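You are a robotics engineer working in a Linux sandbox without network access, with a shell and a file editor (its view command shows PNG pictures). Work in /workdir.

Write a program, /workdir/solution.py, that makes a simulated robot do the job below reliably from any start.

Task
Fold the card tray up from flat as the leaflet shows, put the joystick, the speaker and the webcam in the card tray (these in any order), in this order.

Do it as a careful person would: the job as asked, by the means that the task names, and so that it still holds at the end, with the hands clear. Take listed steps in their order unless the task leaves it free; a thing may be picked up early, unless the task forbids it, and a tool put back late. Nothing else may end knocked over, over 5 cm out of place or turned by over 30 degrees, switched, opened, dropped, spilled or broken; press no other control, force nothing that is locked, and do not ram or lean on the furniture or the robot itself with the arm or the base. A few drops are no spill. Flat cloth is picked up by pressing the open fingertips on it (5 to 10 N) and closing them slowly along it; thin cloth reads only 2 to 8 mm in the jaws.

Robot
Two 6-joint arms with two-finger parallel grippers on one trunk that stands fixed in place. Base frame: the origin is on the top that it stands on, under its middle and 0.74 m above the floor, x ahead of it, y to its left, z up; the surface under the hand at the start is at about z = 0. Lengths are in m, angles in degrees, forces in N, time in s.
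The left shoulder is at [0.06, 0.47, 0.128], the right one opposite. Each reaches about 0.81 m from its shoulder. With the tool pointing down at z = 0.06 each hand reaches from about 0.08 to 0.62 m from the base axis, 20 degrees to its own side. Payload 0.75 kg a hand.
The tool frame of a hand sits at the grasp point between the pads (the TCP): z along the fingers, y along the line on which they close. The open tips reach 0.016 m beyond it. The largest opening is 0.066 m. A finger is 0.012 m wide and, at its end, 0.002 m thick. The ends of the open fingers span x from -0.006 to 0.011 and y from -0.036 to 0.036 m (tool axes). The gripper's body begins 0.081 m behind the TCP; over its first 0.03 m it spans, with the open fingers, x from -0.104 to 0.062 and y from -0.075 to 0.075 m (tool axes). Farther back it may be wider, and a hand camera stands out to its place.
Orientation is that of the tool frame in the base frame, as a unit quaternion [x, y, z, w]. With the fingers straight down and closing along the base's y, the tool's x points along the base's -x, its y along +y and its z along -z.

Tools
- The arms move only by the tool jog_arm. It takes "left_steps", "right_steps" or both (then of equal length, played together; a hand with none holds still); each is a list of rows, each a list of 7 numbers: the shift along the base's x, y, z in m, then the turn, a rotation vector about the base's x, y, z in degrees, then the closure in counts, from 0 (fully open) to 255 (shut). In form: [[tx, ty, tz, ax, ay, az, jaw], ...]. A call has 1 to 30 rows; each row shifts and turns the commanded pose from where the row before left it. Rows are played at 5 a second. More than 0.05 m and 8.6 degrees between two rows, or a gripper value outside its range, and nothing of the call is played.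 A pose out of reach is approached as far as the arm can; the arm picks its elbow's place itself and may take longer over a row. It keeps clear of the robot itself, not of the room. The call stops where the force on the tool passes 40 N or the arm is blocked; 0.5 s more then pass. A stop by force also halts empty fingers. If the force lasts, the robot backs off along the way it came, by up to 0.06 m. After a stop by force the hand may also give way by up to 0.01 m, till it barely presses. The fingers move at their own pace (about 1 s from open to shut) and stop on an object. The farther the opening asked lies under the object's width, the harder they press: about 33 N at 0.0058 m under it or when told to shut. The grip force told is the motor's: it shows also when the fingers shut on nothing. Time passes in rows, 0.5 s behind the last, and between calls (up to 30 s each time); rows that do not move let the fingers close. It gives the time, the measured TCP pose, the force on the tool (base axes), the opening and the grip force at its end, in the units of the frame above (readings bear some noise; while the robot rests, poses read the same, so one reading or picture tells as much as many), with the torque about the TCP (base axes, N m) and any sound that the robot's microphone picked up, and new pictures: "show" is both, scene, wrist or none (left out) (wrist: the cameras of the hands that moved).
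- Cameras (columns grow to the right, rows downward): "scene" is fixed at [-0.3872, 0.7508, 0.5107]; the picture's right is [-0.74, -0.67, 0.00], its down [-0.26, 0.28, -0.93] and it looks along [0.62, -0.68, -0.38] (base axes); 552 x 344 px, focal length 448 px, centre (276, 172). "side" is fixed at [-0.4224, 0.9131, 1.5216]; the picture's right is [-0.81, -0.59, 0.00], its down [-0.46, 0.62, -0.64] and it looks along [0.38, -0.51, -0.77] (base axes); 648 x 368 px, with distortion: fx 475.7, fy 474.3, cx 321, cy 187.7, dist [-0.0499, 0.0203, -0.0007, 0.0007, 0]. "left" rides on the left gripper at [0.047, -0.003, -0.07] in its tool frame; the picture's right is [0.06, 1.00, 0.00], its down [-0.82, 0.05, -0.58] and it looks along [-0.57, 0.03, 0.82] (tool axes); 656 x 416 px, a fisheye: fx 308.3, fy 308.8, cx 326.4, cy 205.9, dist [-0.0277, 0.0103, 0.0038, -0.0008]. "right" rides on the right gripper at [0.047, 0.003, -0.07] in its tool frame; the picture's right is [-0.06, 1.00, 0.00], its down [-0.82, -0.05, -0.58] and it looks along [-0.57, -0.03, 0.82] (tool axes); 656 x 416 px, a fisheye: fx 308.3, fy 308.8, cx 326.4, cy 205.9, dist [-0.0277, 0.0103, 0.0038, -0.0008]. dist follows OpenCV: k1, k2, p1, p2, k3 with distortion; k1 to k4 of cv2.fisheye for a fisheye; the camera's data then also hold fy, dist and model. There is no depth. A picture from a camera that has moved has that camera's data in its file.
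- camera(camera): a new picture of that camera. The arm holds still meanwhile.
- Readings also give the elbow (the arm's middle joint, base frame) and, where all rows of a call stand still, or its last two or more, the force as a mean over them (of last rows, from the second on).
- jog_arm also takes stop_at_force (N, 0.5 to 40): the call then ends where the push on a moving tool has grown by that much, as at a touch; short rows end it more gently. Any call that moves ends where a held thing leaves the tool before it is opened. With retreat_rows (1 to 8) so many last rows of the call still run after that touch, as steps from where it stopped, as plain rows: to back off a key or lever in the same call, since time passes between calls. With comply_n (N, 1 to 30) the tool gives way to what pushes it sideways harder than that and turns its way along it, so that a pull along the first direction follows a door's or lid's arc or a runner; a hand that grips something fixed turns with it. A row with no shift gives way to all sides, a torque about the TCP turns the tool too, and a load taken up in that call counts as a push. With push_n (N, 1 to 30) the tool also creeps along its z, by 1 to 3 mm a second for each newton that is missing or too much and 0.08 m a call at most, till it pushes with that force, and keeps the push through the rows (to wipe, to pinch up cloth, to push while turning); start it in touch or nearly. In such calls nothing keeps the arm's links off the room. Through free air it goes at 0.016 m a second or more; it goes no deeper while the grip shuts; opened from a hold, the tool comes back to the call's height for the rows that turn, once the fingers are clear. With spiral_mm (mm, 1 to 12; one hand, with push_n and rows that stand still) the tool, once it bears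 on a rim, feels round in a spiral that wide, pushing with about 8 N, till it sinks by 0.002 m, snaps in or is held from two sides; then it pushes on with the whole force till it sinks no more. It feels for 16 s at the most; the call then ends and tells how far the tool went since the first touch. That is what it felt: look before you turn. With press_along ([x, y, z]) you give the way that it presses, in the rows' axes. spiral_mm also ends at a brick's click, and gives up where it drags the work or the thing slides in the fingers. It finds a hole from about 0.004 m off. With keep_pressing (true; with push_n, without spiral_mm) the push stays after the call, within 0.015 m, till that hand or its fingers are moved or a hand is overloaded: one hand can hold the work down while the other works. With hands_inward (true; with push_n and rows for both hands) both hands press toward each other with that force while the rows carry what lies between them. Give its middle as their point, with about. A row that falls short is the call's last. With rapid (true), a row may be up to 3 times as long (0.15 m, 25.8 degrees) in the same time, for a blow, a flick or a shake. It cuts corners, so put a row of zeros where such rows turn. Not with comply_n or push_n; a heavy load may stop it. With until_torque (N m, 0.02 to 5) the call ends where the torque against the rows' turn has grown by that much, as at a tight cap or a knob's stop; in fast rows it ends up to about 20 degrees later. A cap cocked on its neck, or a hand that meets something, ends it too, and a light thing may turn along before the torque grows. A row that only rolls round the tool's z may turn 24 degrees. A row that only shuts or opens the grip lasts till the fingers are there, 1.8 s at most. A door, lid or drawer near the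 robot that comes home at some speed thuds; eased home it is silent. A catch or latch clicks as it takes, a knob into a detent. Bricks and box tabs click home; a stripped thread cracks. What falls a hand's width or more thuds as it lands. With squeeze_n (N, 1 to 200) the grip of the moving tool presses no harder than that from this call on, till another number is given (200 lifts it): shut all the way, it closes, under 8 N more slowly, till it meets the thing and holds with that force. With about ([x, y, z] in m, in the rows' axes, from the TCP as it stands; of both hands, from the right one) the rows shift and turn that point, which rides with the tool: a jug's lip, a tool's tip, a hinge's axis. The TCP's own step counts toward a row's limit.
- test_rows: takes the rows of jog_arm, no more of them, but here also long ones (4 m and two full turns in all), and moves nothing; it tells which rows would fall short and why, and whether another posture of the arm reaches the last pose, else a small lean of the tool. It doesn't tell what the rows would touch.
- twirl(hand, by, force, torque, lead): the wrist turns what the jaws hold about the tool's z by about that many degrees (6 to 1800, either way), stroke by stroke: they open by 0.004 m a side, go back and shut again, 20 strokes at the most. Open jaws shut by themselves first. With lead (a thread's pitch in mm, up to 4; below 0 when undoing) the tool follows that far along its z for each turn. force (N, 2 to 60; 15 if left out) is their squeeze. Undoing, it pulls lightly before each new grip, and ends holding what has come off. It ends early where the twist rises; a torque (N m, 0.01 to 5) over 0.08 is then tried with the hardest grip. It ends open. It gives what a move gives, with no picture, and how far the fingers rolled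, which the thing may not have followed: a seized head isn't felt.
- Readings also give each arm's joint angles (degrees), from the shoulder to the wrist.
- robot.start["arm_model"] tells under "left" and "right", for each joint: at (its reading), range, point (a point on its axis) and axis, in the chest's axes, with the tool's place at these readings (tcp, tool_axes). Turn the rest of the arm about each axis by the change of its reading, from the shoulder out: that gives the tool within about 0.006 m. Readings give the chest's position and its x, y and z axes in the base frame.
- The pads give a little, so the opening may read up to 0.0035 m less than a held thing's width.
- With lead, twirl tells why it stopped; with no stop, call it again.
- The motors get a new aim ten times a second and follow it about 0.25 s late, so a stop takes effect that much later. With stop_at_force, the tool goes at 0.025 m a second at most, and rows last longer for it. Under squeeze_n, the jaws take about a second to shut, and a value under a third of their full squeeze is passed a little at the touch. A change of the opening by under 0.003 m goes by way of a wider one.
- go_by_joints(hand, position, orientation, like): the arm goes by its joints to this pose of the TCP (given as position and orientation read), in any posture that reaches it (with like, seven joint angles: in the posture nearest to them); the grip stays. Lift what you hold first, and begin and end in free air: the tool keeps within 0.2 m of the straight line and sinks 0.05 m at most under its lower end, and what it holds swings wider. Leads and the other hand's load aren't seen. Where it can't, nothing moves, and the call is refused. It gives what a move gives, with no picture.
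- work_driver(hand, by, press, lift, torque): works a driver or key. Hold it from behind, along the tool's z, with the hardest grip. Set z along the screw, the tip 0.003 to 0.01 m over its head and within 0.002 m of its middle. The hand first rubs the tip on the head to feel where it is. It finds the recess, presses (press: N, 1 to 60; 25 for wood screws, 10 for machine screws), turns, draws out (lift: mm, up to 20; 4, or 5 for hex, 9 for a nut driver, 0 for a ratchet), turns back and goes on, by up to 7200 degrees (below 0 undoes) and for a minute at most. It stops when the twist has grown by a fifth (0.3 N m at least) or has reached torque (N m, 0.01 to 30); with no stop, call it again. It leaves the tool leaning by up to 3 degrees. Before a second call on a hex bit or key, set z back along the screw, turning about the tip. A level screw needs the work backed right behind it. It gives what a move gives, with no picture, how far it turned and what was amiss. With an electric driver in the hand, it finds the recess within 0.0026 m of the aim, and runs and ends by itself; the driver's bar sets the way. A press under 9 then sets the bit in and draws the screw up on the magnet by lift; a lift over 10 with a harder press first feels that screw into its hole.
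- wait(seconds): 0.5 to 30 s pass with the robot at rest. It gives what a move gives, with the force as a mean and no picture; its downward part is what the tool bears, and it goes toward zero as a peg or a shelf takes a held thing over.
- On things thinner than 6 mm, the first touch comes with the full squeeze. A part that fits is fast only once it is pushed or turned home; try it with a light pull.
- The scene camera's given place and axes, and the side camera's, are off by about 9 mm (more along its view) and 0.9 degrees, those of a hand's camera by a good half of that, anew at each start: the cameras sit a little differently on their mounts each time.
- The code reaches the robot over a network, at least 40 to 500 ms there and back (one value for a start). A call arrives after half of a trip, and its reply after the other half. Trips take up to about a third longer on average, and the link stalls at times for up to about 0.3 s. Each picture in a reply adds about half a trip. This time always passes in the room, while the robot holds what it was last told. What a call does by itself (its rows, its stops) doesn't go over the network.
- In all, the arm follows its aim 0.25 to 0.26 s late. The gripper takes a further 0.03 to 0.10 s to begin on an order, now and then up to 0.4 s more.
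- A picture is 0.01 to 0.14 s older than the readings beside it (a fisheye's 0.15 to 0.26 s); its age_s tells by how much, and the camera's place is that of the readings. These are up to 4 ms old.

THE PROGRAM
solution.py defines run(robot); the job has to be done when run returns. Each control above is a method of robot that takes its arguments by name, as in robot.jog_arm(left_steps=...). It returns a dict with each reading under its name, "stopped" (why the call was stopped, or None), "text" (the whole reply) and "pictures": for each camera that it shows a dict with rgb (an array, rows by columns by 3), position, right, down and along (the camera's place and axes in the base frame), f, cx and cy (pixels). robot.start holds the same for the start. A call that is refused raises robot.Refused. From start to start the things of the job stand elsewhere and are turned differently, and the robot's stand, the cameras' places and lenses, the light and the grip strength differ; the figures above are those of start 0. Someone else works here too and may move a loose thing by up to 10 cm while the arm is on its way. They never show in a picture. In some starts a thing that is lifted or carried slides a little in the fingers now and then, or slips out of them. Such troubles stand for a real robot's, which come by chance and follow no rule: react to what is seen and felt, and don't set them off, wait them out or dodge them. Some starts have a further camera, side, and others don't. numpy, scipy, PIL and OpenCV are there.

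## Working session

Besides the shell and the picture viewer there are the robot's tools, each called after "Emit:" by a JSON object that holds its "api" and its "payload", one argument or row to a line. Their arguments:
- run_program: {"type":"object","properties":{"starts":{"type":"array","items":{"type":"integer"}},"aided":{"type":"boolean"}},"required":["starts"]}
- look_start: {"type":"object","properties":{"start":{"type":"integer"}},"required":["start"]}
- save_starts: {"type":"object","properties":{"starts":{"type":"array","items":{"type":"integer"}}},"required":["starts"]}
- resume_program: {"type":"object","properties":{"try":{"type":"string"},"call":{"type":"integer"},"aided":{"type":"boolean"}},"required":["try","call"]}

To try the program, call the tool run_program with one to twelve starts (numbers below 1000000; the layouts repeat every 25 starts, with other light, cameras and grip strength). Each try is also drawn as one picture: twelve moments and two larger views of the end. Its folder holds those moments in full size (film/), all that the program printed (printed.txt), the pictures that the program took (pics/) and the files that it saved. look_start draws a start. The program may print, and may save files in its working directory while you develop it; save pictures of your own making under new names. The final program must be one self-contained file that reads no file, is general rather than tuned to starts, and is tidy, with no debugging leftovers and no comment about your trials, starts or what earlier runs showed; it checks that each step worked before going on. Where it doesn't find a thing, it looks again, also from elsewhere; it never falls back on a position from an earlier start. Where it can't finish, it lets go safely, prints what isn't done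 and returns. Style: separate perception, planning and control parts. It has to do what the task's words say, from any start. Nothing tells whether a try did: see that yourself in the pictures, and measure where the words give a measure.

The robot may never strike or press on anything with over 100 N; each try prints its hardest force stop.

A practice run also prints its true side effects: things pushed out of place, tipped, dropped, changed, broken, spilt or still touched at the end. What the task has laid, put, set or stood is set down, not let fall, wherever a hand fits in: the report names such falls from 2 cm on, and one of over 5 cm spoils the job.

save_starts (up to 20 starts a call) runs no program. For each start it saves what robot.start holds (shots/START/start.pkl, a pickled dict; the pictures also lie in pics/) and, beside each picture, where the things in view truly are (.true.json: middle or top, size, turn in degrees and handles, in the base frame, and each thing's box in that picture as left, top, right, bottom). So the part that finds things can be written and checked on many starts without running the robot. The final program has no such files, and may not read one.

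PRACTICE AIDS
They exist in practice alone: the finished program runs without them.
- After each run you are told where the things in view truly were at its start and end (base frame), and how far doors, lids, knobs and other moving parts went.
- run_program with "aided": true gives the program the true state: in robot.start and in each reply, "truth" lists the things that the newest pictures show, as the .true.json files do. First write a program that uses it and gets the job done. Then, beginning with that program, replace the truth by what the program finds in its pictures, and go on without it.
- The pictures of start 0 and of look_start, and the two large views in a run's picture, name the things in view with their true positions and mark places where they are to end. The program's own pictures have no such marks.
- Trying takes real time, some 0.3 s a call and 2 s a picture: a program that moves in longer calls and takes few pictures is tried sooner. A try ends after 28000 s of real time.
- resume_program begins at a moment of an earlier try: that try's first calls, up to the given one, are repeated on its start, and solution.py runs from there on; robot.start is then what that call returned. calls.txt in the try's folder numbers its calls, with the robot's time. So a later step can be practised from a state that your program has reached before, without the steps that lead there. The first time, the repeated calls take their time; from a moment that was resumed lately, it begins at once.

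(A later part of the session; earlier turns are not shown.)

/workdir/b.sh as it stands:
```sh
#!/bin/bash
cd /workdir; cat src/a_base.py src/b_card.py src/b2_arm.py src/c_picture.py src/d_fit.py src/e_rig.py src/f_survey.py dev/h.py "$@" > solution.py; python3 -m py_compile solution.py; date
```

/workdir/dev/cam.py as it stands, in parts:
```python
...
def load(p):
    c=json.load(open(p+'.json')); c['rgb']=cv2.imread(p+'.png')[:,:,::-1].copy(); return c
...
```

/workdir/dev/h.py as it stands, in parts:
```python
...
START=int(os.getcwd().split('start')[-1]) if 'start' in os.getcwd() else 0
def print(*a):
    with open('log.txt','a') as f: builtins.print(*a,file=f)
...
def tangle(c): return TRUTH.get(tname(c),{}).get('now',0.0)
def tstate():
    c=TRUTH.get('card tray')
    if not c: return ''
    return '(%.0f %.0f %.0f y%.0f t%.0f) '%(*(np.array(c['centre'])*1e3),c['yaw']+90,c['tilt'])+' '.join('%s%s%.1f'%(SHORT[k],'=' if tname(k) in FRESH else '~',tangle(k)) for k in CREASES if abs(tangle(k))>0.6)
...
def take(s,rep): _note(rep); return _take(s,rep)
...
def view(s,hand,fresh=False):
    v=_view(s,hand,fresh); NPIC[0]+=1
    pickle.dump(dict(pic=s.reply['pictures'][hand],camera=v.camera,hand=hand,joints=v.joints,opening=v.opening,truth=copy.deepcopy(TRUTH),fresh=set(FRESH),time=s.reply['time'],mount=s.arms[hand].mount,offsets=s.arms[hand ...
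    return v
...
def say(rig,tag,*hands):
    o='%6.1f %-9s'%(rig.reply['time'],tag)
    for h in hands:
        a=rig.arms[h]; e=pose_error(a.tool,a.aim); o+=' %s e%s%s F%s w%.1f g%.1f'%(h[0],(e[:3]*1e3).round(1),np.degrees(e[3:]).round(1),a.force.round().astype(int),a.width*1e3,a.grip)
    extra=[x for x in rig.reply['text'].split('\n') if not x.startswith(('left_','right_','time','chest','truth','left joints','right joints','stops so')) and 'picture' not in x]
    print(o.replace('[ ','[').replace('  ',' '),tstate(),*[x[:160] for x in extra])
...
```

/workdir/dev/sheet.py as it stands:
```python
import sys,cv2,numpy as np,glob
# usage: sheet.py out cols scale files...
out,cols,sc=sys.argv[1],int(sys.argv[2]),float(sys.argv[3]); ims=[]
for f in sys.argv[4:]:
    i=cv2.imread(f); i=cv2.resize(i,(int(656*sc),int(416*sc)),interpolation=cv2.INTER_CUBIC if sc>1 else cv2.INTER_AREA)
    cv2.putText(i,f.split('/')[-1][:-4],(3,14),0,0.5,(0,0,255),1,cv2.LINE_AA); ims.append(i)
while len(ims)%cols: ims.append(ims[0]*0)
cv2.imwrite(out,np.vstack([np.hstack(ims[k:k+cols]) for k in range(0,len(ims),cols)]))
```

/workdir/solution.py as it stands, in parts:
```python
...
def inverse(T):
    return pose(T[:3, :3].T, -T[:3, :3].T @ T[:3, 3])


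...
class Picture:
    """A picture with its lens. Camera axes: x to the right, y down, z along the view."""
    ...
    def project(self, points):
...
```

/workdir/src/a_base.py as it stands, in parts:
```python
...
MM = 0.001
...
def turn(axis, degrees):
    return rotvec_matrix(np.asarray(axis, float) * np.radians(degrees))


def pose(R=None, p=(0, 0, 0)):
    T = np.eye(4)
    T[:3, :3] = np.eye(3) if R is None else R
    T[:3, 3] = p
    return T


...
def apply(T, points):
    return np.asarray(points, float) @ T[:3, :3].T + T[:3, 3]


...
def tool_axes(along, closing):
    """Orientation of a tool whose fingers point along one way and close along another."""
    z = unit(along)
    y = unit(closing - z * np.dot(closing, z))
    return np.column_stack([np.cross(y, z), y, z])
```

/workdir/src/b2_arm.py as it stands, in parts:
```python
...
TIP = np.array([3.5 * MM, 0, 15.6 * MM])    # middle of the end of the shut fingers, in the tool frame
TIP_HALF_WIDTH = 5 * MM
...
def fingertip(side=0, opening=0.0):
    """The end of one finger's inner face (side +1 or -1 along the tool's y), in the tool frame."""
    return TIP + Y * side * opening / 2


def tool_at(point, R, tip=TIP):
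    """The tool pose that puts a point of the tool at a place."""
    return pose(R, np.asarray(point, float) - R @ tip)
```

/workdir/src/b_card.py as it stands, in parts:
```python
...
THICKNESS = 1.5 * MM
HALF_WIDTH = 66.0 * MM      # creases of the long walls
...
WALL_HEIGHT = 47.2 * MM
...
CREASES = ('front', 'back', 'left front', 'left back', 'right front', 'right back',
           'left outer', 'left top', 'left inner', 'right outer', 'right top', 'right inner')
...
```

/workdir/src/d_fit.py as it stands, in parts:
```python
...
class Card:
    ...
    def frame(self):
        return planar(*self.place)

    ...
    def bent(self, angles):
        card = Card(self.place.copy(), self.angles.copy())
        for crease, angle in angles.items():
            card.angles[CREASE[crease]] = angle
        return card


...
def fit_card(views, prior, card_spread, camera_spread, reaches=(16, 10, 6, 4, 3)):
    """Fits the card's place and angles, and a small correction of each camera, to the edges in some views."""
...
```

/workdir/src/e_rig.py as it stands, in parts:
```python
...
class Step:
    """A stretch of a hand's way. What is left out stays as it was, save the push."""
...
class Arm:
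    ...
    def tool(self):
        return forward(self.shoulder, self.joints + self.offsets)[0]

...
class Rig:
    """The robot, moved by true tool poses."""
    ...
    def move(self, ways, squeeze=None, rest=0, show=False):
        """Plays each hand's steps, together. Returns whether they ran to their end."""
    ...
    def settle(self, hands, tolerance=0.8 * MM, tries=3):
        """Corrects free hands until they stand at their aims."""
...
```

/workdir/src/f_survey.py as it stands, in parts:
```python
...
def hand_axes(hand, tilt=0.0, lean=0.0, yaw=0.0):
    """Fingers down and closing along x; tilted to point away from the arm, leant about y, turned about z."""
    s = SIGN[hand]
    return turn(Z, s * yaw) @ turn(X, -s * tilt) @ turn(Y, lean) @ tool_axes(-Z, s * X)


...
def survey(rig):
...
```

View /workdir/tmp/a.png

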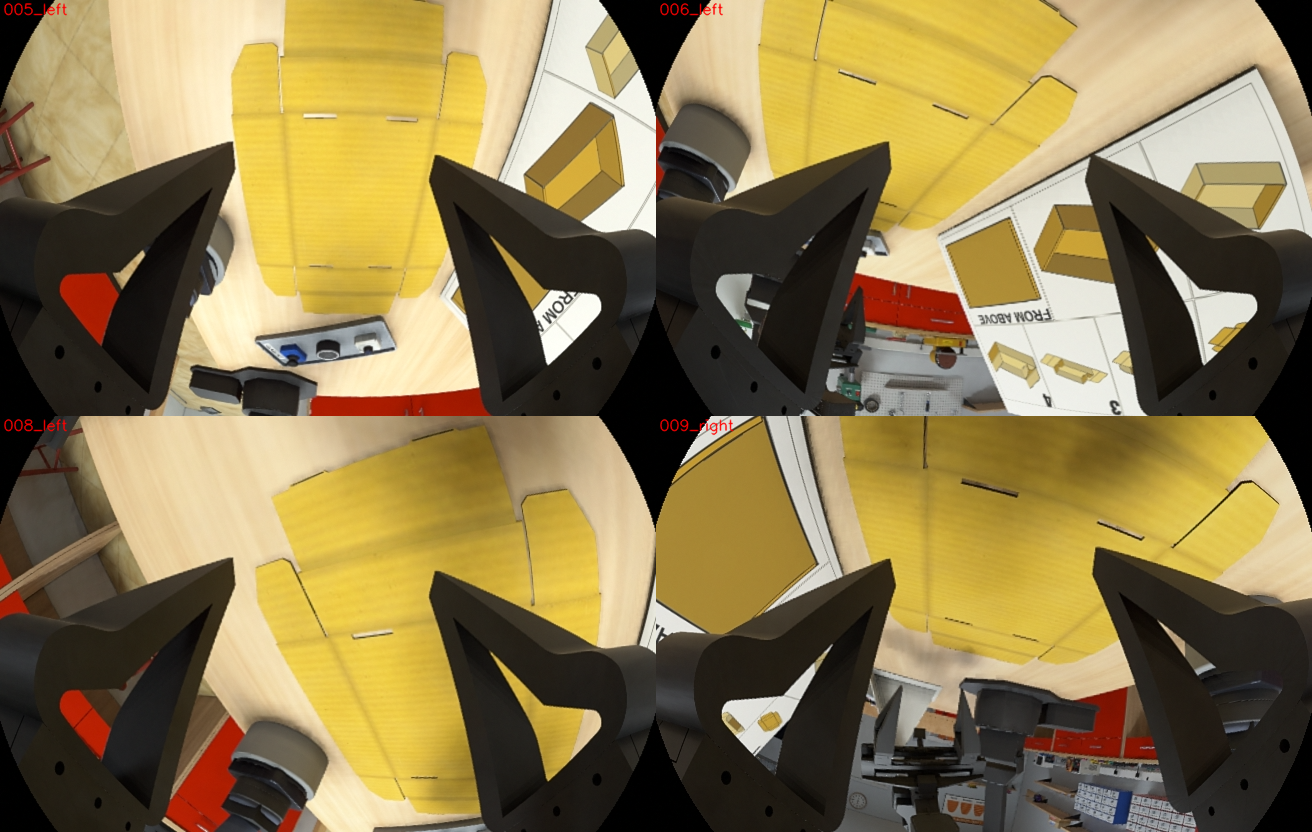

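```bash
cd /workdir && cat > dev/x4.py <<'E'
def look(rig,hand,card,free=()):
    v=rig.view(hand); sp=np.r_[0.02,0.02,0.1,np.full(12,1e-3)]
    card=card.bent({c:tangle(c) for c in CREASES})
    f=fit_card([v],card,sp,np.r_[[.001]*3,[.005]*3],(25,16,8,4,3)); print('look',f.card.place*[1e3,1e3,57.3],f.matched,f.expected); return f.card
@guarded
def run(robot):
    rig=Rig(robot); card=survey(rig)
    if START==12:
        for yaw in (0,90):
            rig.move({'right':[Step(pose(hand_axes('right',0,0,yaw),(0.15,-0.15,0.06)))],'left':[Step(pose(hand_axes('left',50),(0.15,0.12,0.12)))]},rest=3,show=True); rig.view('left')
        rig.move({'right':[Step(pose(hand_axes('right'),(0.15,-0.15,0.1)))],'left':[Step(pose(hand_axes('left',10),(0.15,0.15,0.12)))]})
    wall='back'
    h='left'; g='right'; arm=rig.arms[h]; sx=-1 if wall=='front' else 1; tilt=12; YW=0.062; sq=8
    def axes(roll):
        F=card.frame; u=F[:3,0]*sx; return turn(np.cross(u,Z),roll)@F[:3,:3]@hand_axes(h,tilt)
    def P(d,roll,w,z=0.0):
        return tool_at(apply(card.frame,[sx*(HALF_WIDTH-d),YW,THICKNESS+z]),axes(roll),fingertip(-sx,w)+X*TIP_HALF_WIDTH)
    def O(u,z,roll,w):
        return tool_at(apply(card.frame,[sx*(HALF_WIDTH+u),YW,z]),axes(roll),fingertip(sx,w)+X*TIP_HALF_WIDTH)
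    def H(z): return tool_at(apply(card.frame,[-sx*0.025,-0.07,THICKNESS+z]),card.frame[:3,:3]@hand_axes(g,28),TIP+X*TIP_HALF_WIDTH)
    def span(d,roll):
        th=np.radians(roll)+np.arcsin(d/WALL_HEIGHT*np.sin(np.radians(roll)))
        return np.hypot(d+WALL_HEIGHT*np.cos(th),WALL_HEIGHT*np.sin(th))
    down=-Z*18
    def go(*st,**k): return rig.move({h:list(st)},**k)
    rig.move({g:[Step(H(0.03),0.05)],h:[Step(P(0.016,0,.066,0.06))]})
    rig.move({g:[Step(H(0.0),speed=0.04),Step(push=-Z*20,rows=2)]}); say(rig,'hold',g)
    def attempt(kind,top):
        th=tangle(wall); d=0.0165 if th<2 else 0.014; r0=-1.5 if th<2 else 0
        go(Step(P(d,r0,.066,0.05),0.066),squeeze=200,rest=2,show=True); nonlocal card; card=look(rig,h,card)
        go(Step(P(d,r0,.066,0.008),speed=0.06),rest=1); rig.settle([h],1.2*MM,2)
        go(Step(P(d,r0,.066),speed=0.03),Step(push=down,rows=2))
        w0=d+WALL_HEIGHT*np.cos(np.radians(th))
        go(Step(P(d,r0,w0),0.0,push=down,rows=3),squeeze=sq); o='%-7s set %.1f w %.1f'%(kind,th,arm.width*1e3)
        if kind=='regrip':
            go(Step(P(d,0.5,w0),push=down,rows=3)); o+=' mini %.1f'%tangle(wall)
            go(Step(opening=0.066,push=down,rows=2),Step(P(d,r0,w0),push=down),squeeze=200); o+=' left %.1f'%tangle(wall)
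            go(Step(opening=0.0,push=down,rows=2),squeeze=sq); o+=' w %.1f'%(arm.width*1e3)
        dw=WALL_HEIGHT+d-w0
        go(*[Step(P(d,a,span(d,a)-dw),push=down) for a in np.linspace(0,top,int(np.ceil(top/2.5))+1)]); a=top
        o+=' top %.1f w %.1f'%(tangle(wall),arm.width*1e3)
        w=min(0.066,arm.width+0.008)
        go(Step(P(d,a,w,0.001),w,rows=2),Step(P(d,a,w,0.003),rows=2),Step(P(d+0.004,a*.5,w,0.05),speed=0.08),squeeze=200)
        print(o,'->',tstate())
    for k in range(6):
        if tangle(wall)>13: break
        attempt('regrip' if tangle(wall)<2 else 'big',20 if tangle(wall)<2 else 30)
    def arc(th,overlap):
        t=np.radians(th); e=np.array([np.cos(t),np.sin(t)]); n=np.array([np.sin(t),-np.cos(t)])
        edge=e*(WALL_HEIGHT-0.003*np.clip((80-th)/30,0,1))+[0,THICKNESS/2]+n*THICKNESS/2
        if th<=90: return edge-[0,overlap]
        return e*(WALL_HEIGHT-overlap)+[0,THICKNESS/2]+n*THICKNESS/2
    for top,wait in {12:((90,0),(120,0),(150,0),(176,0),(176,10)),5:((130,0),(130,10),(176,0),(180,0))}[START]:
        th=tangle(wall)
        if th<10: break
        u,z=arc(th,0.012); z=max(z,0.004)
        go(Step(O(u+0.012,0.07,0,.05),0.05),squeeze=200,rest=2,show=True); card=look(rig,h,card)
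        go(Step(O(u+0.012,z,0,.05),speed=0.08)); 
        for a0 in np.arange(th,top,40):
            go(*[Step(O(*np.maximum(arc(a,0.012),[-1,0.004 if a<90 else 0]),0,.05),speed=0.05) for a in np.linspace(a0,min(a0+40,top),6)]); say(rig,'arc%d'%min(a0+40,top),h)
        if top>170: go(Step(push=-Z*10,rows=3)); say(rig,'press',h)
        if wait: rig.take(robot.wait(seconds=wait))
        back=max(0.57*(top-13.5)-10,30)
        go(*[Step(O(*arc(a,0.012),0,.05),speed=0.05) for a in np.arange(top,back,-8)]); say(rig,'back',h)
        u,z=arc(back,0.012)
        go(Step(O(u+0.008,z,0,.05)),Step(O(u+0.008,0.07,0,.05))); say(rig,'free %d'%top,h)
        rig.take(robot.wait(seconds=3)); say(rig,'later',g)
    go(Step(P(0.05,0,.05,0.12),0.066),squeeze=200,rest=2,show=True); card=look(rig,h,card); say(rig,'end')
E
./b.sh dev/x4.py
```

```text
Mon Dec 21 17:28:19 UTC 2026
```

Emit:
{"api": "run_program", "payload": {
  "starts": [12,5],
  "aided": true
}}

```text
start 12: the program ran to its end; ended at 176 s after 73 calls; force stops 0; side effects: kit tray is still touched; picture: runs/018_start12/film.png
truly, at the start (base frame, m): card tray middle [0.182, 0.06, 0.001], turned -87.0 degrees; joystick middle [0.115, -0.256, 0.02], turned -65.0 degrees; card tray inside top [0.186, 0.06, 0.002], turned -87.0 degrees; speaker middle [0.173, -0.229, 0.014], turned -65.0 degrees; webcam middle [0.234, -0.2, 0.018], turned -65.0 degrees; purple plug middle [0.536, 0.501, 0.007], turned 90.0 degrees; purple plug middle [0.536, 0.559, 0.007], turned 90.0 degrees; purple lead middle [0.648, 0.53, 0.003]; kit parts tray middle [0.169, -0.231, 0.006], turned -65.0 degrees; white plug middle [0.536, 0.733, 0.007], turned 90.0 degrees; folding leaflet middle [0.422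, 0.121, 0.133], turned -92.0 degrees; yellow lead middle [0.648, 0.646, 0.003]; wiring chart middle [0.286, 0.82, 0.133], turned 90.0 degrees; card tray left back ear middle [0.263, 0.187, 0.001], turned to 0.0 degrees (shut 90.0, open 0.0); card tray left inner wall middle [0.172, 0.23, 0.001], turned to 0.0 degrees (shut 90.0, open 0.0); white plug middle [0.536, 0.791, 0.007], turned 90.0 degrees
truly, at the end (base frame, m): card tray middle [0.183, 0.06, 0.001], turned -87.0 degrees; joystick middle [0.115, -0.256, 0.02], turned -65.0 degrees; card tray inside top [0.187, 0.06, 0.002], turned -87.0 degrees; speaker middle [0.173, -0.229, 0.014], turned -65.0 degrees; webcam middle [0.234, -0.2, 0.018], turned -65.0 degrees; card tray right outer wall middle [0.19, -0.06, 0.001], turned to 0.0 degrees (shut 90.0, open 0.0); card tray right wall top middle [0.191, -0.085, 0.001], turned to -0.0 degrees (shut 90.0, open 0.0); card tray right front ear middle [0.102, -0.068, 0.001], turned to 0.0 degrees (shut 90.0, open 0.0); card tray front wall middle [0.093, 0.055, 0.001], turned to 0.1 degrees (shut 90.0, open 0.0); card tray right inner wall middle [0.192, -0.111, 0.001], turned to -0.0 degrees (shut 90.0, open 0.0); card tray right back ear middle [0.278, -0.058, 0.001], turned to 0.0 degrees (shut 90.0, open 0.0); card tray back wall middle [0.272, 0.065, 0.002], turned to 1.2 degrees (shut 90.0, open 0.0); card tray left outer wall middle [0.176, 0.179, 0.001], turned to 0.0 degrees (shut 90.0, open 0.0); card tray left back ear middle [0.264, 0.187, 0.002], turned to 0.0 degrees (shut 90.0, open 0.0); card tray left wall top middle [0.175, 0.205, 0.001], turned to -0.0 degrees (shut 90.0, open 0.0); card tray left inner wall middle [0.173, 0.23, 0.001],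 turned to -0.0 degrees (shut 90.0, open 0.0)
truly, parts that move: card tray left back ear turns from 90 (shut) to 0 (open) degrees: 0 at the start, 0 to 0 on the way, 0 at the end; card tray left inner wall turns from 90 (shut) to 0 (open) degrees: 0 at the start, 0 to 0 on the way, -0 at the end; card tray left wall top turns from 90 (shut) to 0 (open) degrees: 0 at the start, 0 to 0 on the way, -0 at the end; card tray left outer wall turns from 90 (shut) to 0 (open) degrees: 0 at the start, 0 to 0 on the way, 0 at the end; card tray left front ear turns from 90 (shut) to 0 (open) degrees: 0 at the start, 0 to 0 on the way, 0 at the end; card tray right inner wall turns from 90 (shut) to 0 (open) degrees: 0 at the start, 0 to 0 on the way, -0 at the end; card tray right wall top turns from 90 (shut) to 0 (open) degrees: 0 at the start, 0 to 0 on the way, -0 at the end; card tray right outer wall turns from 90 (shut) to 0 (open) degrees: 0 at the start, 0 to 0 on the way, 0 at the end

start 5: the program ran to its end; ended at 137 s after 64 calls; force stops 0; side effects: kit tray is still touched; picture: runs/018_start5/film.png
truly, at the start (base frame, m): card tray middle [0.165, 0.062, 0.001], turned -90.0 degrees; joystick middle [0.184, -0.221, 0.02], turned 136.0 degrees; card tray inside top [0.169, 0.062, 0.002], turned -90.0 degrees; speaker middle [0.139, -0.267, 0.014], turned 136.0 degrees; webcam middle [0.092, -0.316, 0.018], turned 136.0 degrees; card tray right back ear middle [0.253, -0.06, 0.001], turned to 0.0 degrees (shut 90.0, open 0.0); folding leaflet middle [0.425, 0.086, 0.133], turned -97.0 degrees; card tray back wall middle [0.255, 0.062, 0.001], turned to 0.0 degrees (shut 90.0, open 0.0); card tray right outer wall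 middle [0.165, -0.057, 0.001], turned to 0.0 degrees (shut 90.0, open 0.0); card tray right wall top middle [0.165, -0.083, 0.001], turned to 0.0 degrees (shut 90.0, open 0.0); card tray right inner wall middle [0.165, -0.109, 0.001], turned to 0.0 degrees (shut 90.0, open 0.0); card tray left back ear middle [0.253, 0.184, 0.001], turned to 0.0 degrees (shut 90.0, open 0.0); card tray right front ear middle [0.077, -0.06, 0.001], turned to 0.0 degrees (shut 90.0, open 0.0); card tray front wall middle [0.075, 0.062, 0.001], turned to 0.0 degrees (shut 90.0, open 0.0); card tray left outer wall middle [0.165, 0.181, 0.001], turned to 0.0 degrees (shut 90.0, open 0.0); card tray left wall top middle [0.165, 0.207, 0.001], turned to 0.0 degrees (shut 90.0, open 0.0)
truly, at the end (base frame, m): card tray middle [0.164, 0.061, 0.001], turned -89.0 degrees; joystick middle [0.184, -0.221, 0.02], turned 136.0 degrees; card tray inside top [0.168, 0.061, 0.002], turned -89.0 degrees; speaker middle [0.139, -0.267, 0.014], turned 136.0 degrees; webcam middle [0.092, -0.316, 0.018], turned 136.0 degrees; card tray right outer wall middle [0.165, -0.058, 0.001], turned to 0.0 degrees (shut 90.0, open 0.0); card tray right wall top middle [0.165, -0.084, 0.001], turned to -0.0 degrees (shut 90.0, open 0.0); card tray right front ear middle [0.077, -0.062, 0.001], turned to 0.0 degrees (shut 90.0, open 0.0); card tray front wall middle [0.075, 0.061, 0.001], turned to 0.1 degrees (shut 90.0, open 0.0); card tray right inner wall middle [0.166, -0.109, 0.001], turned to -0.0 degrees (shut 90.0, open 0.0); card tray back wall middle [0.229, 0.062, 0.025], turned to 93.5 degrees (shut 90.0, open 0.0); card tray right back ear middle [0.248, -0.054, 0.024], turned to -38.3 degrees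 (shut 90.0, open 0.0); card tray left back ear middle [0.246, 0.178, 0.024], turned to -38.3 degrees (shut 90.0, open 0.0); card tray left outer wall middle [0.163, 0.181, 0.001], turned to 0.0 degrees (shut 90.0, open 0.0); card tray left wall top middle [0.163, 0.207, 0.001], turned to -0.0 degrees (shut 90.0, open 0.0); card tray left inner wall middle [0.163, 0.232, 0.001], turned to -0.0 degrees (shut 90.0, open 0.0)
truly, parts that move: card tray right back ear turns from 90 (shut) to 0 (open) degrees: 0 at the start, -74.6 to 0 on the way, -38.3 at the end; card tray back wall turns from 90 (shut) to 0 (open) degrees: 0 at the start, 0 to 163.1 on the way, 93.5 at the end; card tray right outer wall turns from 90 (shut) to 0 (open) degrees: 0 at the start, 0 to 0 on the way, 0 at the end; card tray right wall top turns from 90 (shut) to 0 (open) degrees: 0 at the start, 0 to 0 on the way, -0 at the end; card tray right inner wall turns from 90 (shut) to 0 (open) degrees: 0 at the start, 0 to 0 on the way, -0 at the end; card tray left back ear turns from 90 (shut) to 0 (open) degrees: 0 at the start, -74.6 to 0 on the way, -38.3 at the end; card tray right front ear turns from 90 (shut) to 0 (open) degrees: 0 at the start, 0 to 0 on the way, 0 at the end; card tray front wall turns from 90 (shut) to 0 (open) degrees: 0 at the start, 0 to 0.1 on the way, 0.1 at the end
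```

```bash
cd /workdir && for s in 12 5; do tail -n +11 runs/018_start$s/log.txt | cut -c1-220; done
```

```text
left [ 1.1  0.5 -0.4 -2.2 -0.9  1.6] [ -3.2   2.1  -1.6   0.4   0.7 -10.1]
right [ 0.2  0.5 -0.5 -1.6 -0.2 -1.6] [ -4.4   3.5  -1.5 -11.    3.3   6.3]
[187.3  57.4   3.1] 0.253459447912227
 42.1 hold   r e[-1. -3.4 0.7][-0.1 -0.1 0.2] F[0 1 21] w50.0 g0.0 (182 60 1 y3 t0) 
look [187.9  58.9   3. ] 97 149
regrip  set 0.0 w 62.7 mini 2.4 left 1.2 w 64.9 top 1.1 w 32.8 -> (182 60 1 y3 t0) b=1.1
look [188.   59.3   3. ] 100 151
regrip  set 1.1 w 62.9 mini 3.8 left 0.9 w 65.2 top 0.8 w 23.1 -> (182 60 1 y3 t0) b=0.8
look [188.3  59.3   3. ] 99 151
regrip  set 0.8 w 63.1 mini 3.1 left 1.0 w 63.8 top 1.1 w 28.7 -> (183 60 1 y3 t0) b=1.1
look [188.6  59.    2.9] 100 151
regrip  set 1.1 w 61.8 mini 3.3 left 1.0 w 62.9 top 0.7 w 30.2 -> (183 60 1 y3 t0) b=0.7
look [189.1  58.9   2.9] 98 152
regrip  set 0.7 w 63.7 mini 3.4 left 1.0 w 63.3 top 0.0 w 41.1 -> (183 60 1 y3 t0) 
look [188.6  59.    3. ] 96 151
regrip  set 0.0 w 63.2 mini 2.5 left 1.1 w 63.8 top 1.2 w 44.2 -> (183 60 1 y3 t0) b=1.2
look [189.8  56.1   3.2] 120 156
 175.8 end    (183 60 1 y3 t0) b=1.2
left [-0.6  0.8 -0.5  2.5 -0.8  2.2] [-2.2 -1.8 -3.2  7.9 -3.3 -2.1]
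right [-0.8  0.5 -0.3 -0.1  0.5 -4.6] [ 1.3  0.7 -7.5  0.9  4.   7.3]
[168.7  63.2  -0.3] 0.2600514193967416
 28.0 hold   r e[0.1 -2.  0.4][-0.3 0.  0. ] F[0 6 22] w50.2 g0.0 (165 62 1 y0 t0) 
look [169.4  65.6  -0.3] 104 152
regrip  set 0.0 w 62.4 mini 2.1 left 1.2 w 57.6 top 3.7 w 30.0 -> (165 62 1 y0 t0) b=3.7
look [169.   64.6   0. ] 100 152
big     set 3.7 w 61.4 top 40.9 w 56.1 -> (165 62 1 y0 t0) b=14.8
look [169.2  66.3   0. ] 92 148
 67.2 arc54   l e[6.4 -0.3 0.2][-0.4 -0.3 0.9] F[8 -8 -3] w51.4 g1.8 (164 62 1 y0 t0) b=45.6
 68.9 arc94   l e[6.1 -0.8 2.3][-0.3 -0.3 1. ] F[7 -5 0] w51.0 g1.2 (164 62 1 y0 t0) b=85.4
 70.7 arc130  l e[5.1 -1.  3.4][-0.6 -0.3 0.6] F[4 -2 4] w51.0 g0.7 (164 62 1 y0 t0) b=118.5
 73.3 back   l e[0.8 -0.8 2.8][-0.3 0.3 0.6] F[-4 5 1] w50.4 g0.1 (164 62 1 y0 t0) b=60.2
 74.5 free 130 l e[1.4 0.2 -0.2][-0.1 0.1 0.8] F[1 0 -4] w50.4 g0.0 (164 62 1 y0 t0) b=60.1
 78.0 later   r e[-0.1 -2.5 0.3][0. -0.1 0.2] F[0 2 24] w50.2 g0.1 (164 62 1 y0 t0) b=60.1
look [170.   67.    0.1] 90 149
 82.5 arc100  l e[3.5 -0.2 1. ][-0.2 -0.1 0.7] F[6 -6 -2] w50.7 g0.7 (164 62 1 y0 t0) b=91.7
 84.3 arc130  l e[4.2 -0.9 2.8][-0.6 -0.3 0.4] F[4 -1 4] w50.7 g0.9 (164 62 1 y0 t0) b=119.4
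 97.4 back   l e[0.5 -1.  3.5][-0.3 0.1 0.8] F[-4 5 2] w50.5 g0.0 (164 62 1 y1 t0) b=71.8
 98.6 free 130 l e[1.7 0.1 1.2][-0. -0.1 0.4] F[-1 -2 -5] w50.5 g0.2 (164 62 1 y1 t0) b=71.8
 102.1 later   r e[0. -2.5 0.4][-0.1 -0.1 0.3] F[1 2 23] w50.2 g0.1 (164 62 1 y1 t0) b=71.8
look [170.   65.8   0.2] 84 150
 106.5 arc111  l e[4. -0.1 1.7][-0.4 -0.3 0.7] F[6 -6 -1] w50.7 g0.8 (164 62 1 y1 t0) b=102.6
 108.3 arc151  l e[4.5 -1.5 5.1][-0.7 -0.6 0.6] F[2 2 7] w50.7 g1.0 (164 62 1 y1 t0) b=137.9 lb=-0.7 rb=-0.7
 110.1 arc176  l e[7.5 -3.6 12.3][-1.8 -0.9 1.1] F[2 4 18] w50.7 g0.8 (164 62 1 y1 t0) b=148.4 lb=-21.3 rb=-21.3
 111.4 press   l e[5.3 -3.5 8.1][-1.4 -0.8 0.3] F[5 -1 16] w50.7 g1.4 (164 62 1 y1 t0) b=157.9 lb=-54.1 rb=-54.1
 114.4 back   l e[0.5 -1.3 3. ][-0.5 0.1 0.5] F[-4 5 1] w50.3 g0.0 (164 62 1 y1 t0) b=87.5 lb=-33.2 rb=-33.2
 115.4 free 176 l e[1.8 -0.5 1.2][0.1 0.1 0.5] F[0 -2 -4] w50.3 g0.1 (164 62 1 y1 t0) b=87.1 lb=-33.2 rb=-33.2
 119.0 later   r e[0. -2.7 0.4][-0.1 -0.1 0.3] F[-1 2 23] w50.2 g0.0 (164 61 1 y1 t0) b=87.1 lb=-33.2 rb=-33.2
look [170.2  63.4   0.1] 91 160
 123.4 arc127  l e[2.2 -1.1 1.3][-0.4 -0.1 0.4] F[4 -5 2] w50.2 g0.4 (164 61 1 y1 t0) b=120.6 lb=-33.2 rb=-33.2
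 125.2 arc167  l e[3. -2.3 6.9][-0.8 -0.1 0.7] F[2 2 9] w50.4 g0.1 (164 61 1 y1 t0) b=152.6 lb=-40.5 rb=-40.5
 127.0 arc180  l e[2.9 -2.9 9.7][-1.2 -0.1 1. ] F[0 3 15] w50.1 g0.0 (164 61 1 y1 t0) b=162.0 lb=-72.0 rb=-72.0
 128.1 press   l e[2.7 -2.9 9.1][-1.2 -0.2 0.9] F[0 4 21] w50.1 g0.1 (164 61 1 y1 t0) b=163.1 lb=-74.5 rb=-74.5
 131.1 back   l e[-0.1 -1.4 2.6][-0.3 -0.  0.7] F[-4 5 0] w50.1 g0.1 (164 61 1 y1 t0) b=93.7 lb=-38.4 rb=-38.4
 132.1 free 180 l e[1. -1.1 -0.6][-0.3 0.2 0.6] F[-1 -1 -4] w50.1 g0.1 (164 61 1 y1 t0) b=93.5 lb=-38.3 rb=-38.3
 135.6 later   r e[0. -2.8 0.4][-0.1 -0.1 0.3] F[0 1 23] w50.2 g0.1 (164 61 1 y1 t0) b=93.5 lb=-38.3 rb=-38.3
look [170.6  61.8   0.2] 118 159
 137.0 end    (164 61 1 y1 t0) b=93.5 lb=-38.3 rb=-38.3
```

```bash
cd /workdir
ls runs/018_start12/pics/*.png | sed -n 15,18p; python3 dev/sheet.py tmp/a.png 2 1 $(ls runs/018_start12/pics/*left.png | sed -n 7,10p)
```

```text
runs/018_start12/pics/012_left.png
runs/018_start12/pics/012_right.png
runs/018_start12/pics/014_left.png
runs/018_start12/pics/014_right.png
```

View /workdir/tmp/a.png

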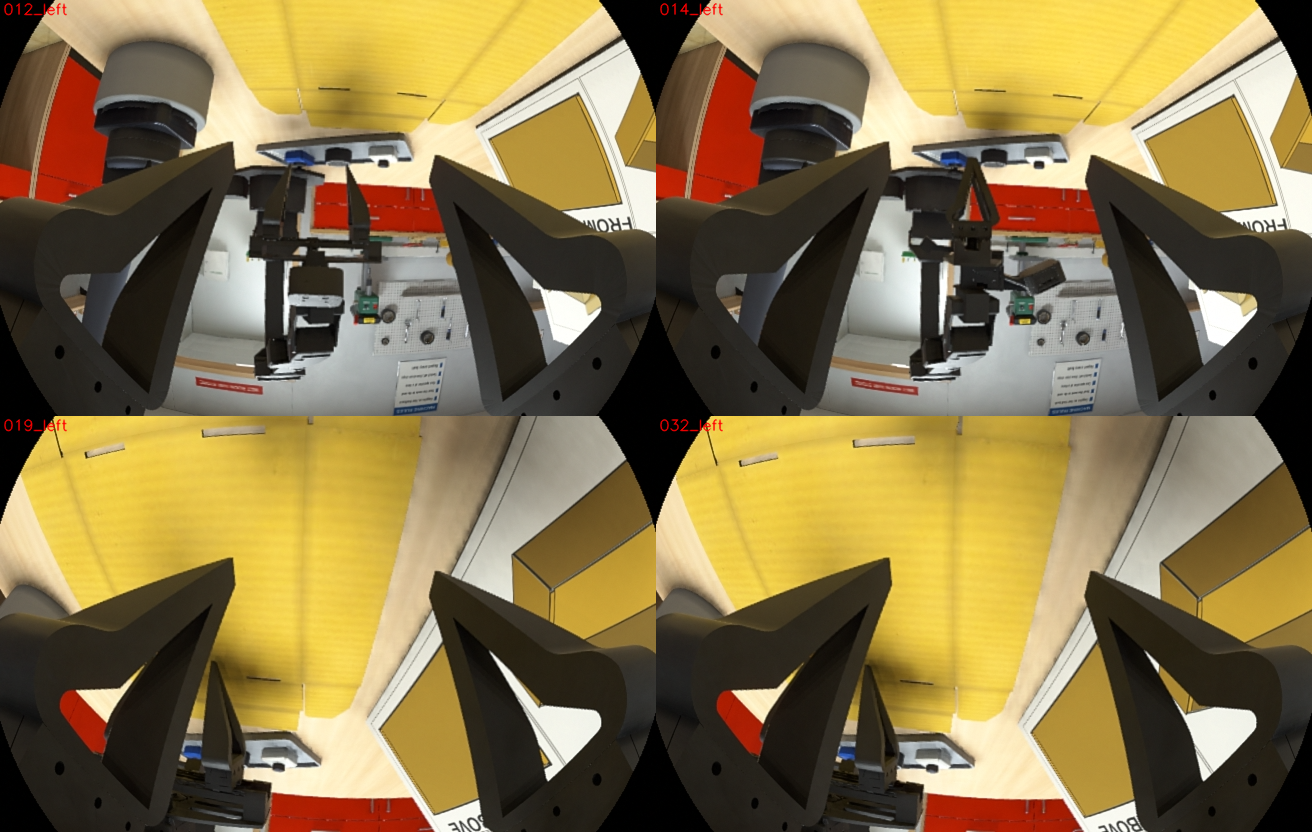

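View /workdir/runs/018_start5/film.png

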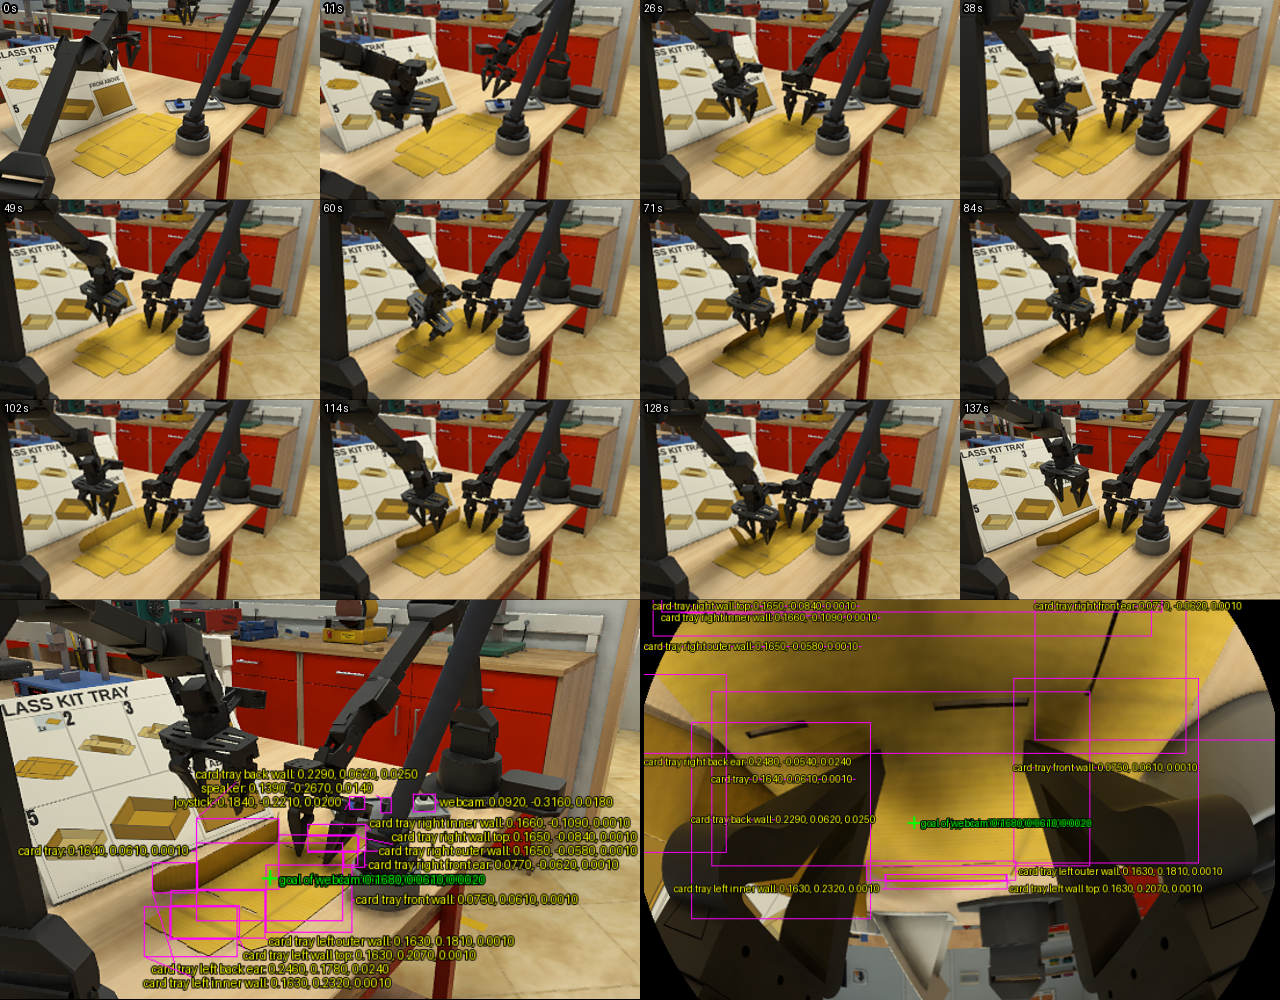

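```bash
cd /workdir && cat > tmp/grip.py <<'E'
import sys; sys.path.insert(0,'/workdir')
from solution import *
import glob
ims=[]
for n,yaw in ((11,0),(12,90)):
    d=pickle.load(open('runs/018_start12/v%03d.pkl'%n,'rb')); P=Picture(d['pic'])
    T=pose(hand_axes('right',0,0,yaw),(0.15,-0.15,0.06))
    a,b=np.meshgrid(np.arange(-130,130,0.4),np.arange(-200,30,0.4))
    pts=np.stack([a*(yaw==90),a*(yaw==0),b],-1)*MM
    px=P.project(apply(inverse(d['camera'])@T,pts))
    im=cv2.remap(d['pic']['rgb'],np.float32(px[...,0]),np.float32(px[...,1]),cv2.INTER_CUBIC)
    im=np.uint8(255*(im/255.)**0.55)
    for v in range(-120,130,20):
        x=int((v+130)/.4); im[::4,x]=(255,0,0); cv2.putText(im,str(v),(x,12),0,0.35,(255,0,0))
    for v in range(-180,30,20):
        y=int((v+200)/.4); im[y,::4]=(0,0,255); cv2.putText(im,str(v),(0,y),0,0.35,(0,0,255))
    ims.append(im)
cv2.imwrite('tmp/a.png',np.hstack(ims)[...,::-1])
E
python3 tmp/grip.py
```

```text
(no output)
```

View /workdir/tmp/a.png

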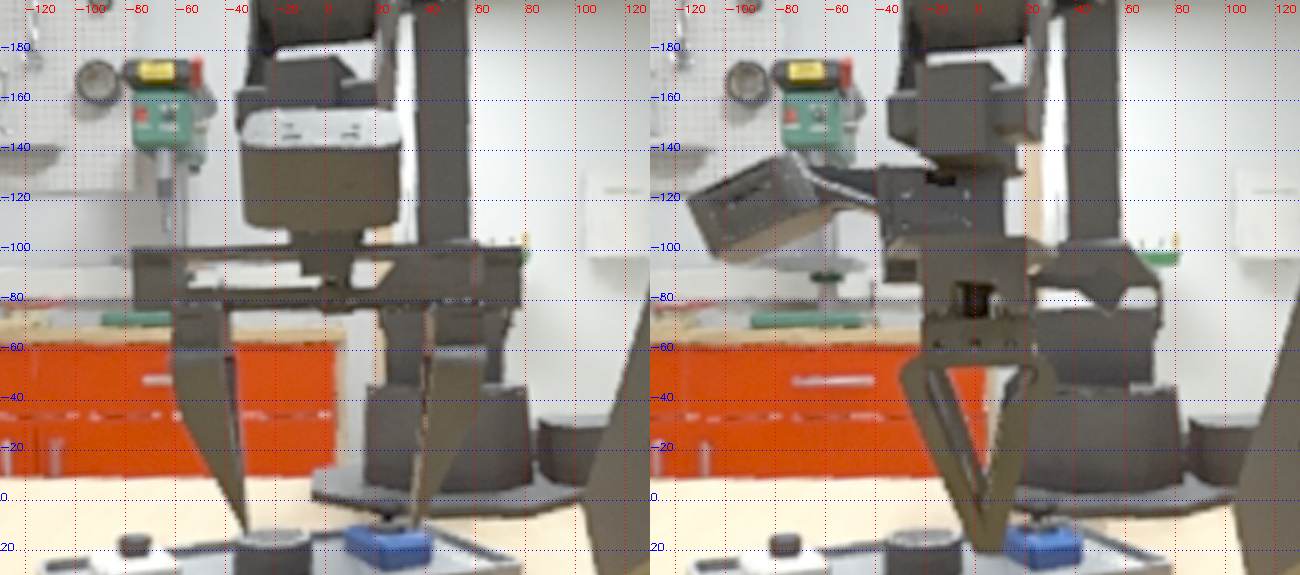

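```bash
cd /workdir
cat > dev/k.py <<'E'
def look(rig,hand,card,quiet=True):
    v=rig.view(hand); sp=np.r_[0.02,0.02,0.1,np.full(12,1e-3)]
    card=card.bent({c:tangle(c) for c in CREASES})
    f=fit_card([v],card,sp,np.r_[[.001]*3,[.005]*3],(25,16,8,4,3))
    if not quiet: print('look',f.card.place*[1e3,1e3,57.3],f.matched,f.expected)
    return f.card
class Site:
    def __init__(s,card,origin,out,R,tilt=0):
        F=card.frame; s.o=apply(F,np.r_[origin,0]); s.u=F[:3,:3]@out; s.R=F[:3,:3]@R; s.side=np.sign(s.R[:,1]@s.u); s.c=X*TIP_HALF_WIDTH*np.sign(tilt)
    def at(s,finger,u,z,roll,w):
        return tool_at(s.o+s.u*u*MM+Z*z*MM,turn(np.cross(s.u,Z),roll)@s.R,fingertip(finger*s.side,w*MM)+s.c)
    def tip(s,arm,finger):
        p=apply(arm.tool,fingertip(finger*s.side,arm.width)+s.c)-s.o
        return np.array([p@s.u,p[2]])*1e3
    def roll(s,arm): return np.degrees(np.arcsin(arm.tool[:3,1]@Z*s.side))
def hold(rig,g,card,x,y,tilt=28,w=0.05,force=22):
    H=lambda z: tool_at(apply(card.frame,[x,y,THICKNESS+z]),card.frame[:3,:3]@hand_axes(g,tilt),TIP+X*TIP_HALF_WIDTH)
    rig.move({g:[Step(H(0.07),w),Step(H(0.01)),Step(H(0.0),speed=0.04),Step(push=-Z*force,rows=2)]},squeeze=200); say(rig,'hold',g)
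def unhold(rig,g):
    a=rig.arms[g]; rig.move({g:[Step(rows=2),Step(pose(a.aim[:3,:3],a.aim[:3,3]+Z*0.08))]})
E
cat > dev/x5.py <<'E'
@guarded
def run(robot):
    rig=Rig(robot); card=survey(rig); h='left'; g='right'; arm=rig.arms[h]
    def go(*st,**k): return rig.move({h:list(st)},**k)
    if START==12:
        site=lambda: Site(card,(HALF_WIDTH,0.075),X,hand_axes(h)); L=47.2; ang=lambda:'%.1f'%tangle('back'); edge=lambda:.75+L*np.sin(np.radians(tangle('back'))); d=16
    else:
        site=lambda: Site(card,(0,0.1427),Y,tool_axes(-Z,Y)); L=50.7; ang=lambda:'%.1f/%.1f/%.1f'%tuple(tangle('left '+k) for k in('outer','top','inner')); d=12
        def edge():
            a=np.radians(np.cumsum([tangle('left '+k) for k in('outer','top','inner')])); return .75+np.sin(a)@[46.9,4.7,46]
    S=site(); go(Step(S.at(-1,-d,60,0,66)))
    hold(rig,g,card,-0.02 if START==12 else 0,-0.07 if START==12 else -0.03,32)
    def relook():
        nonlocal card,S
        go(Step(S.at(-1,-d,50,0,66),0.066),squeeze=200,rest=2,show=True); card=look(rig,h,card); S=site()
    def rec(): o=S.tip(arm,1); return '[r%.1f a%s ov%.1f w%.1f g%.0f]'%(S.roll(arm),ang(),edge()-o[1],arm.width*1e3,arm.grip)
    for sq,push in ((4,18),(10,18),(25,25)):
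        relook(); down=-Z*push
        go(Step(S.at(-1,-d,9,-1.5,66),speed=0.06),rest=1); rig.settle([h],1.2*MM,2)
        go(Step(S.at(-1,-d,1.5,-1.5,66),speed=0.03),Step(push=down,rows=2)); o='pinch %d: '%sq+rec()
        w0=L+d
        go(Step(S.at(-1,-d,1.5,-1.5,w0),0.0,push=down,rows=3),squeeze=sq,rest=5); o+=rec(); w1=arm.width
        for r in (0,1.5,3,4.5,6,7.5,9,11,13):
            go(Step(S.at(-1,-d,1.5,r,w0),push=down,rows=2)); o+=rec()
            if arm.width<w1-0.008: break
        else:
            go(Step(S.at(-1,-d,1.5,0,w0),push=down,rows=6))
        print(o); go(Step(opening=0.066,rows=2),Step(S.at(-1,-d,12,0,66),speed=0.05),squeeze=200); print('  ->',tstate())
    for lean,side,vert in ((0,14,8),(12,14,8),(25,14,8),(-8,14,8),(0,20,14),(12,20,14)):
        relook(); w=30
        go(Step(S.at(1,L+3,9,-lean,w),w*MM,speed=0.06),rest=1); rig.settle([h],1.2*MM,2)
        if lean<0: w=4; go(Step(S.at(1,L+3,9,-lean,w),w*MM),rest=3)
        go(Step(S.at(1,L+3,0,-lean,w),speed=0.03),Step(push=-Z*vert,rows=2)); o='carry %d %d: '%(lean,side)+rec()
        go(Step(S.at(1,L,0,-lean,w),push=-Z*vert-S.u*side,rows=4)); o+=rec()+'u%.1f'%S.tip(arm,1)[0]
        for z in (0,3,6,9,13):
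            go(Step(S.at(1,np.sqrt(L*L-z*z),z,-lean,w),push=-S.u*side*0.6,rows=3)); o+=rec()
            if S.tip(arm,1)[0]<L-6: break
        else:
            go(Step(S.at(1,L,2,-lean,w),push=-S.u*side*0.6,rows=5))
        print(o); p=S.tip(arm,1); go(Step(S.at(1,p[0]+2,p[1]+1,-lean,w),rows=2),Step(S.at(1,L+5,25,-lean,w))); print('  ->',tstate())
E
./b.sh dev/k.py dev/x5.py
```

```text
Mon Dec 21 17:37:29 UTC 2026
```

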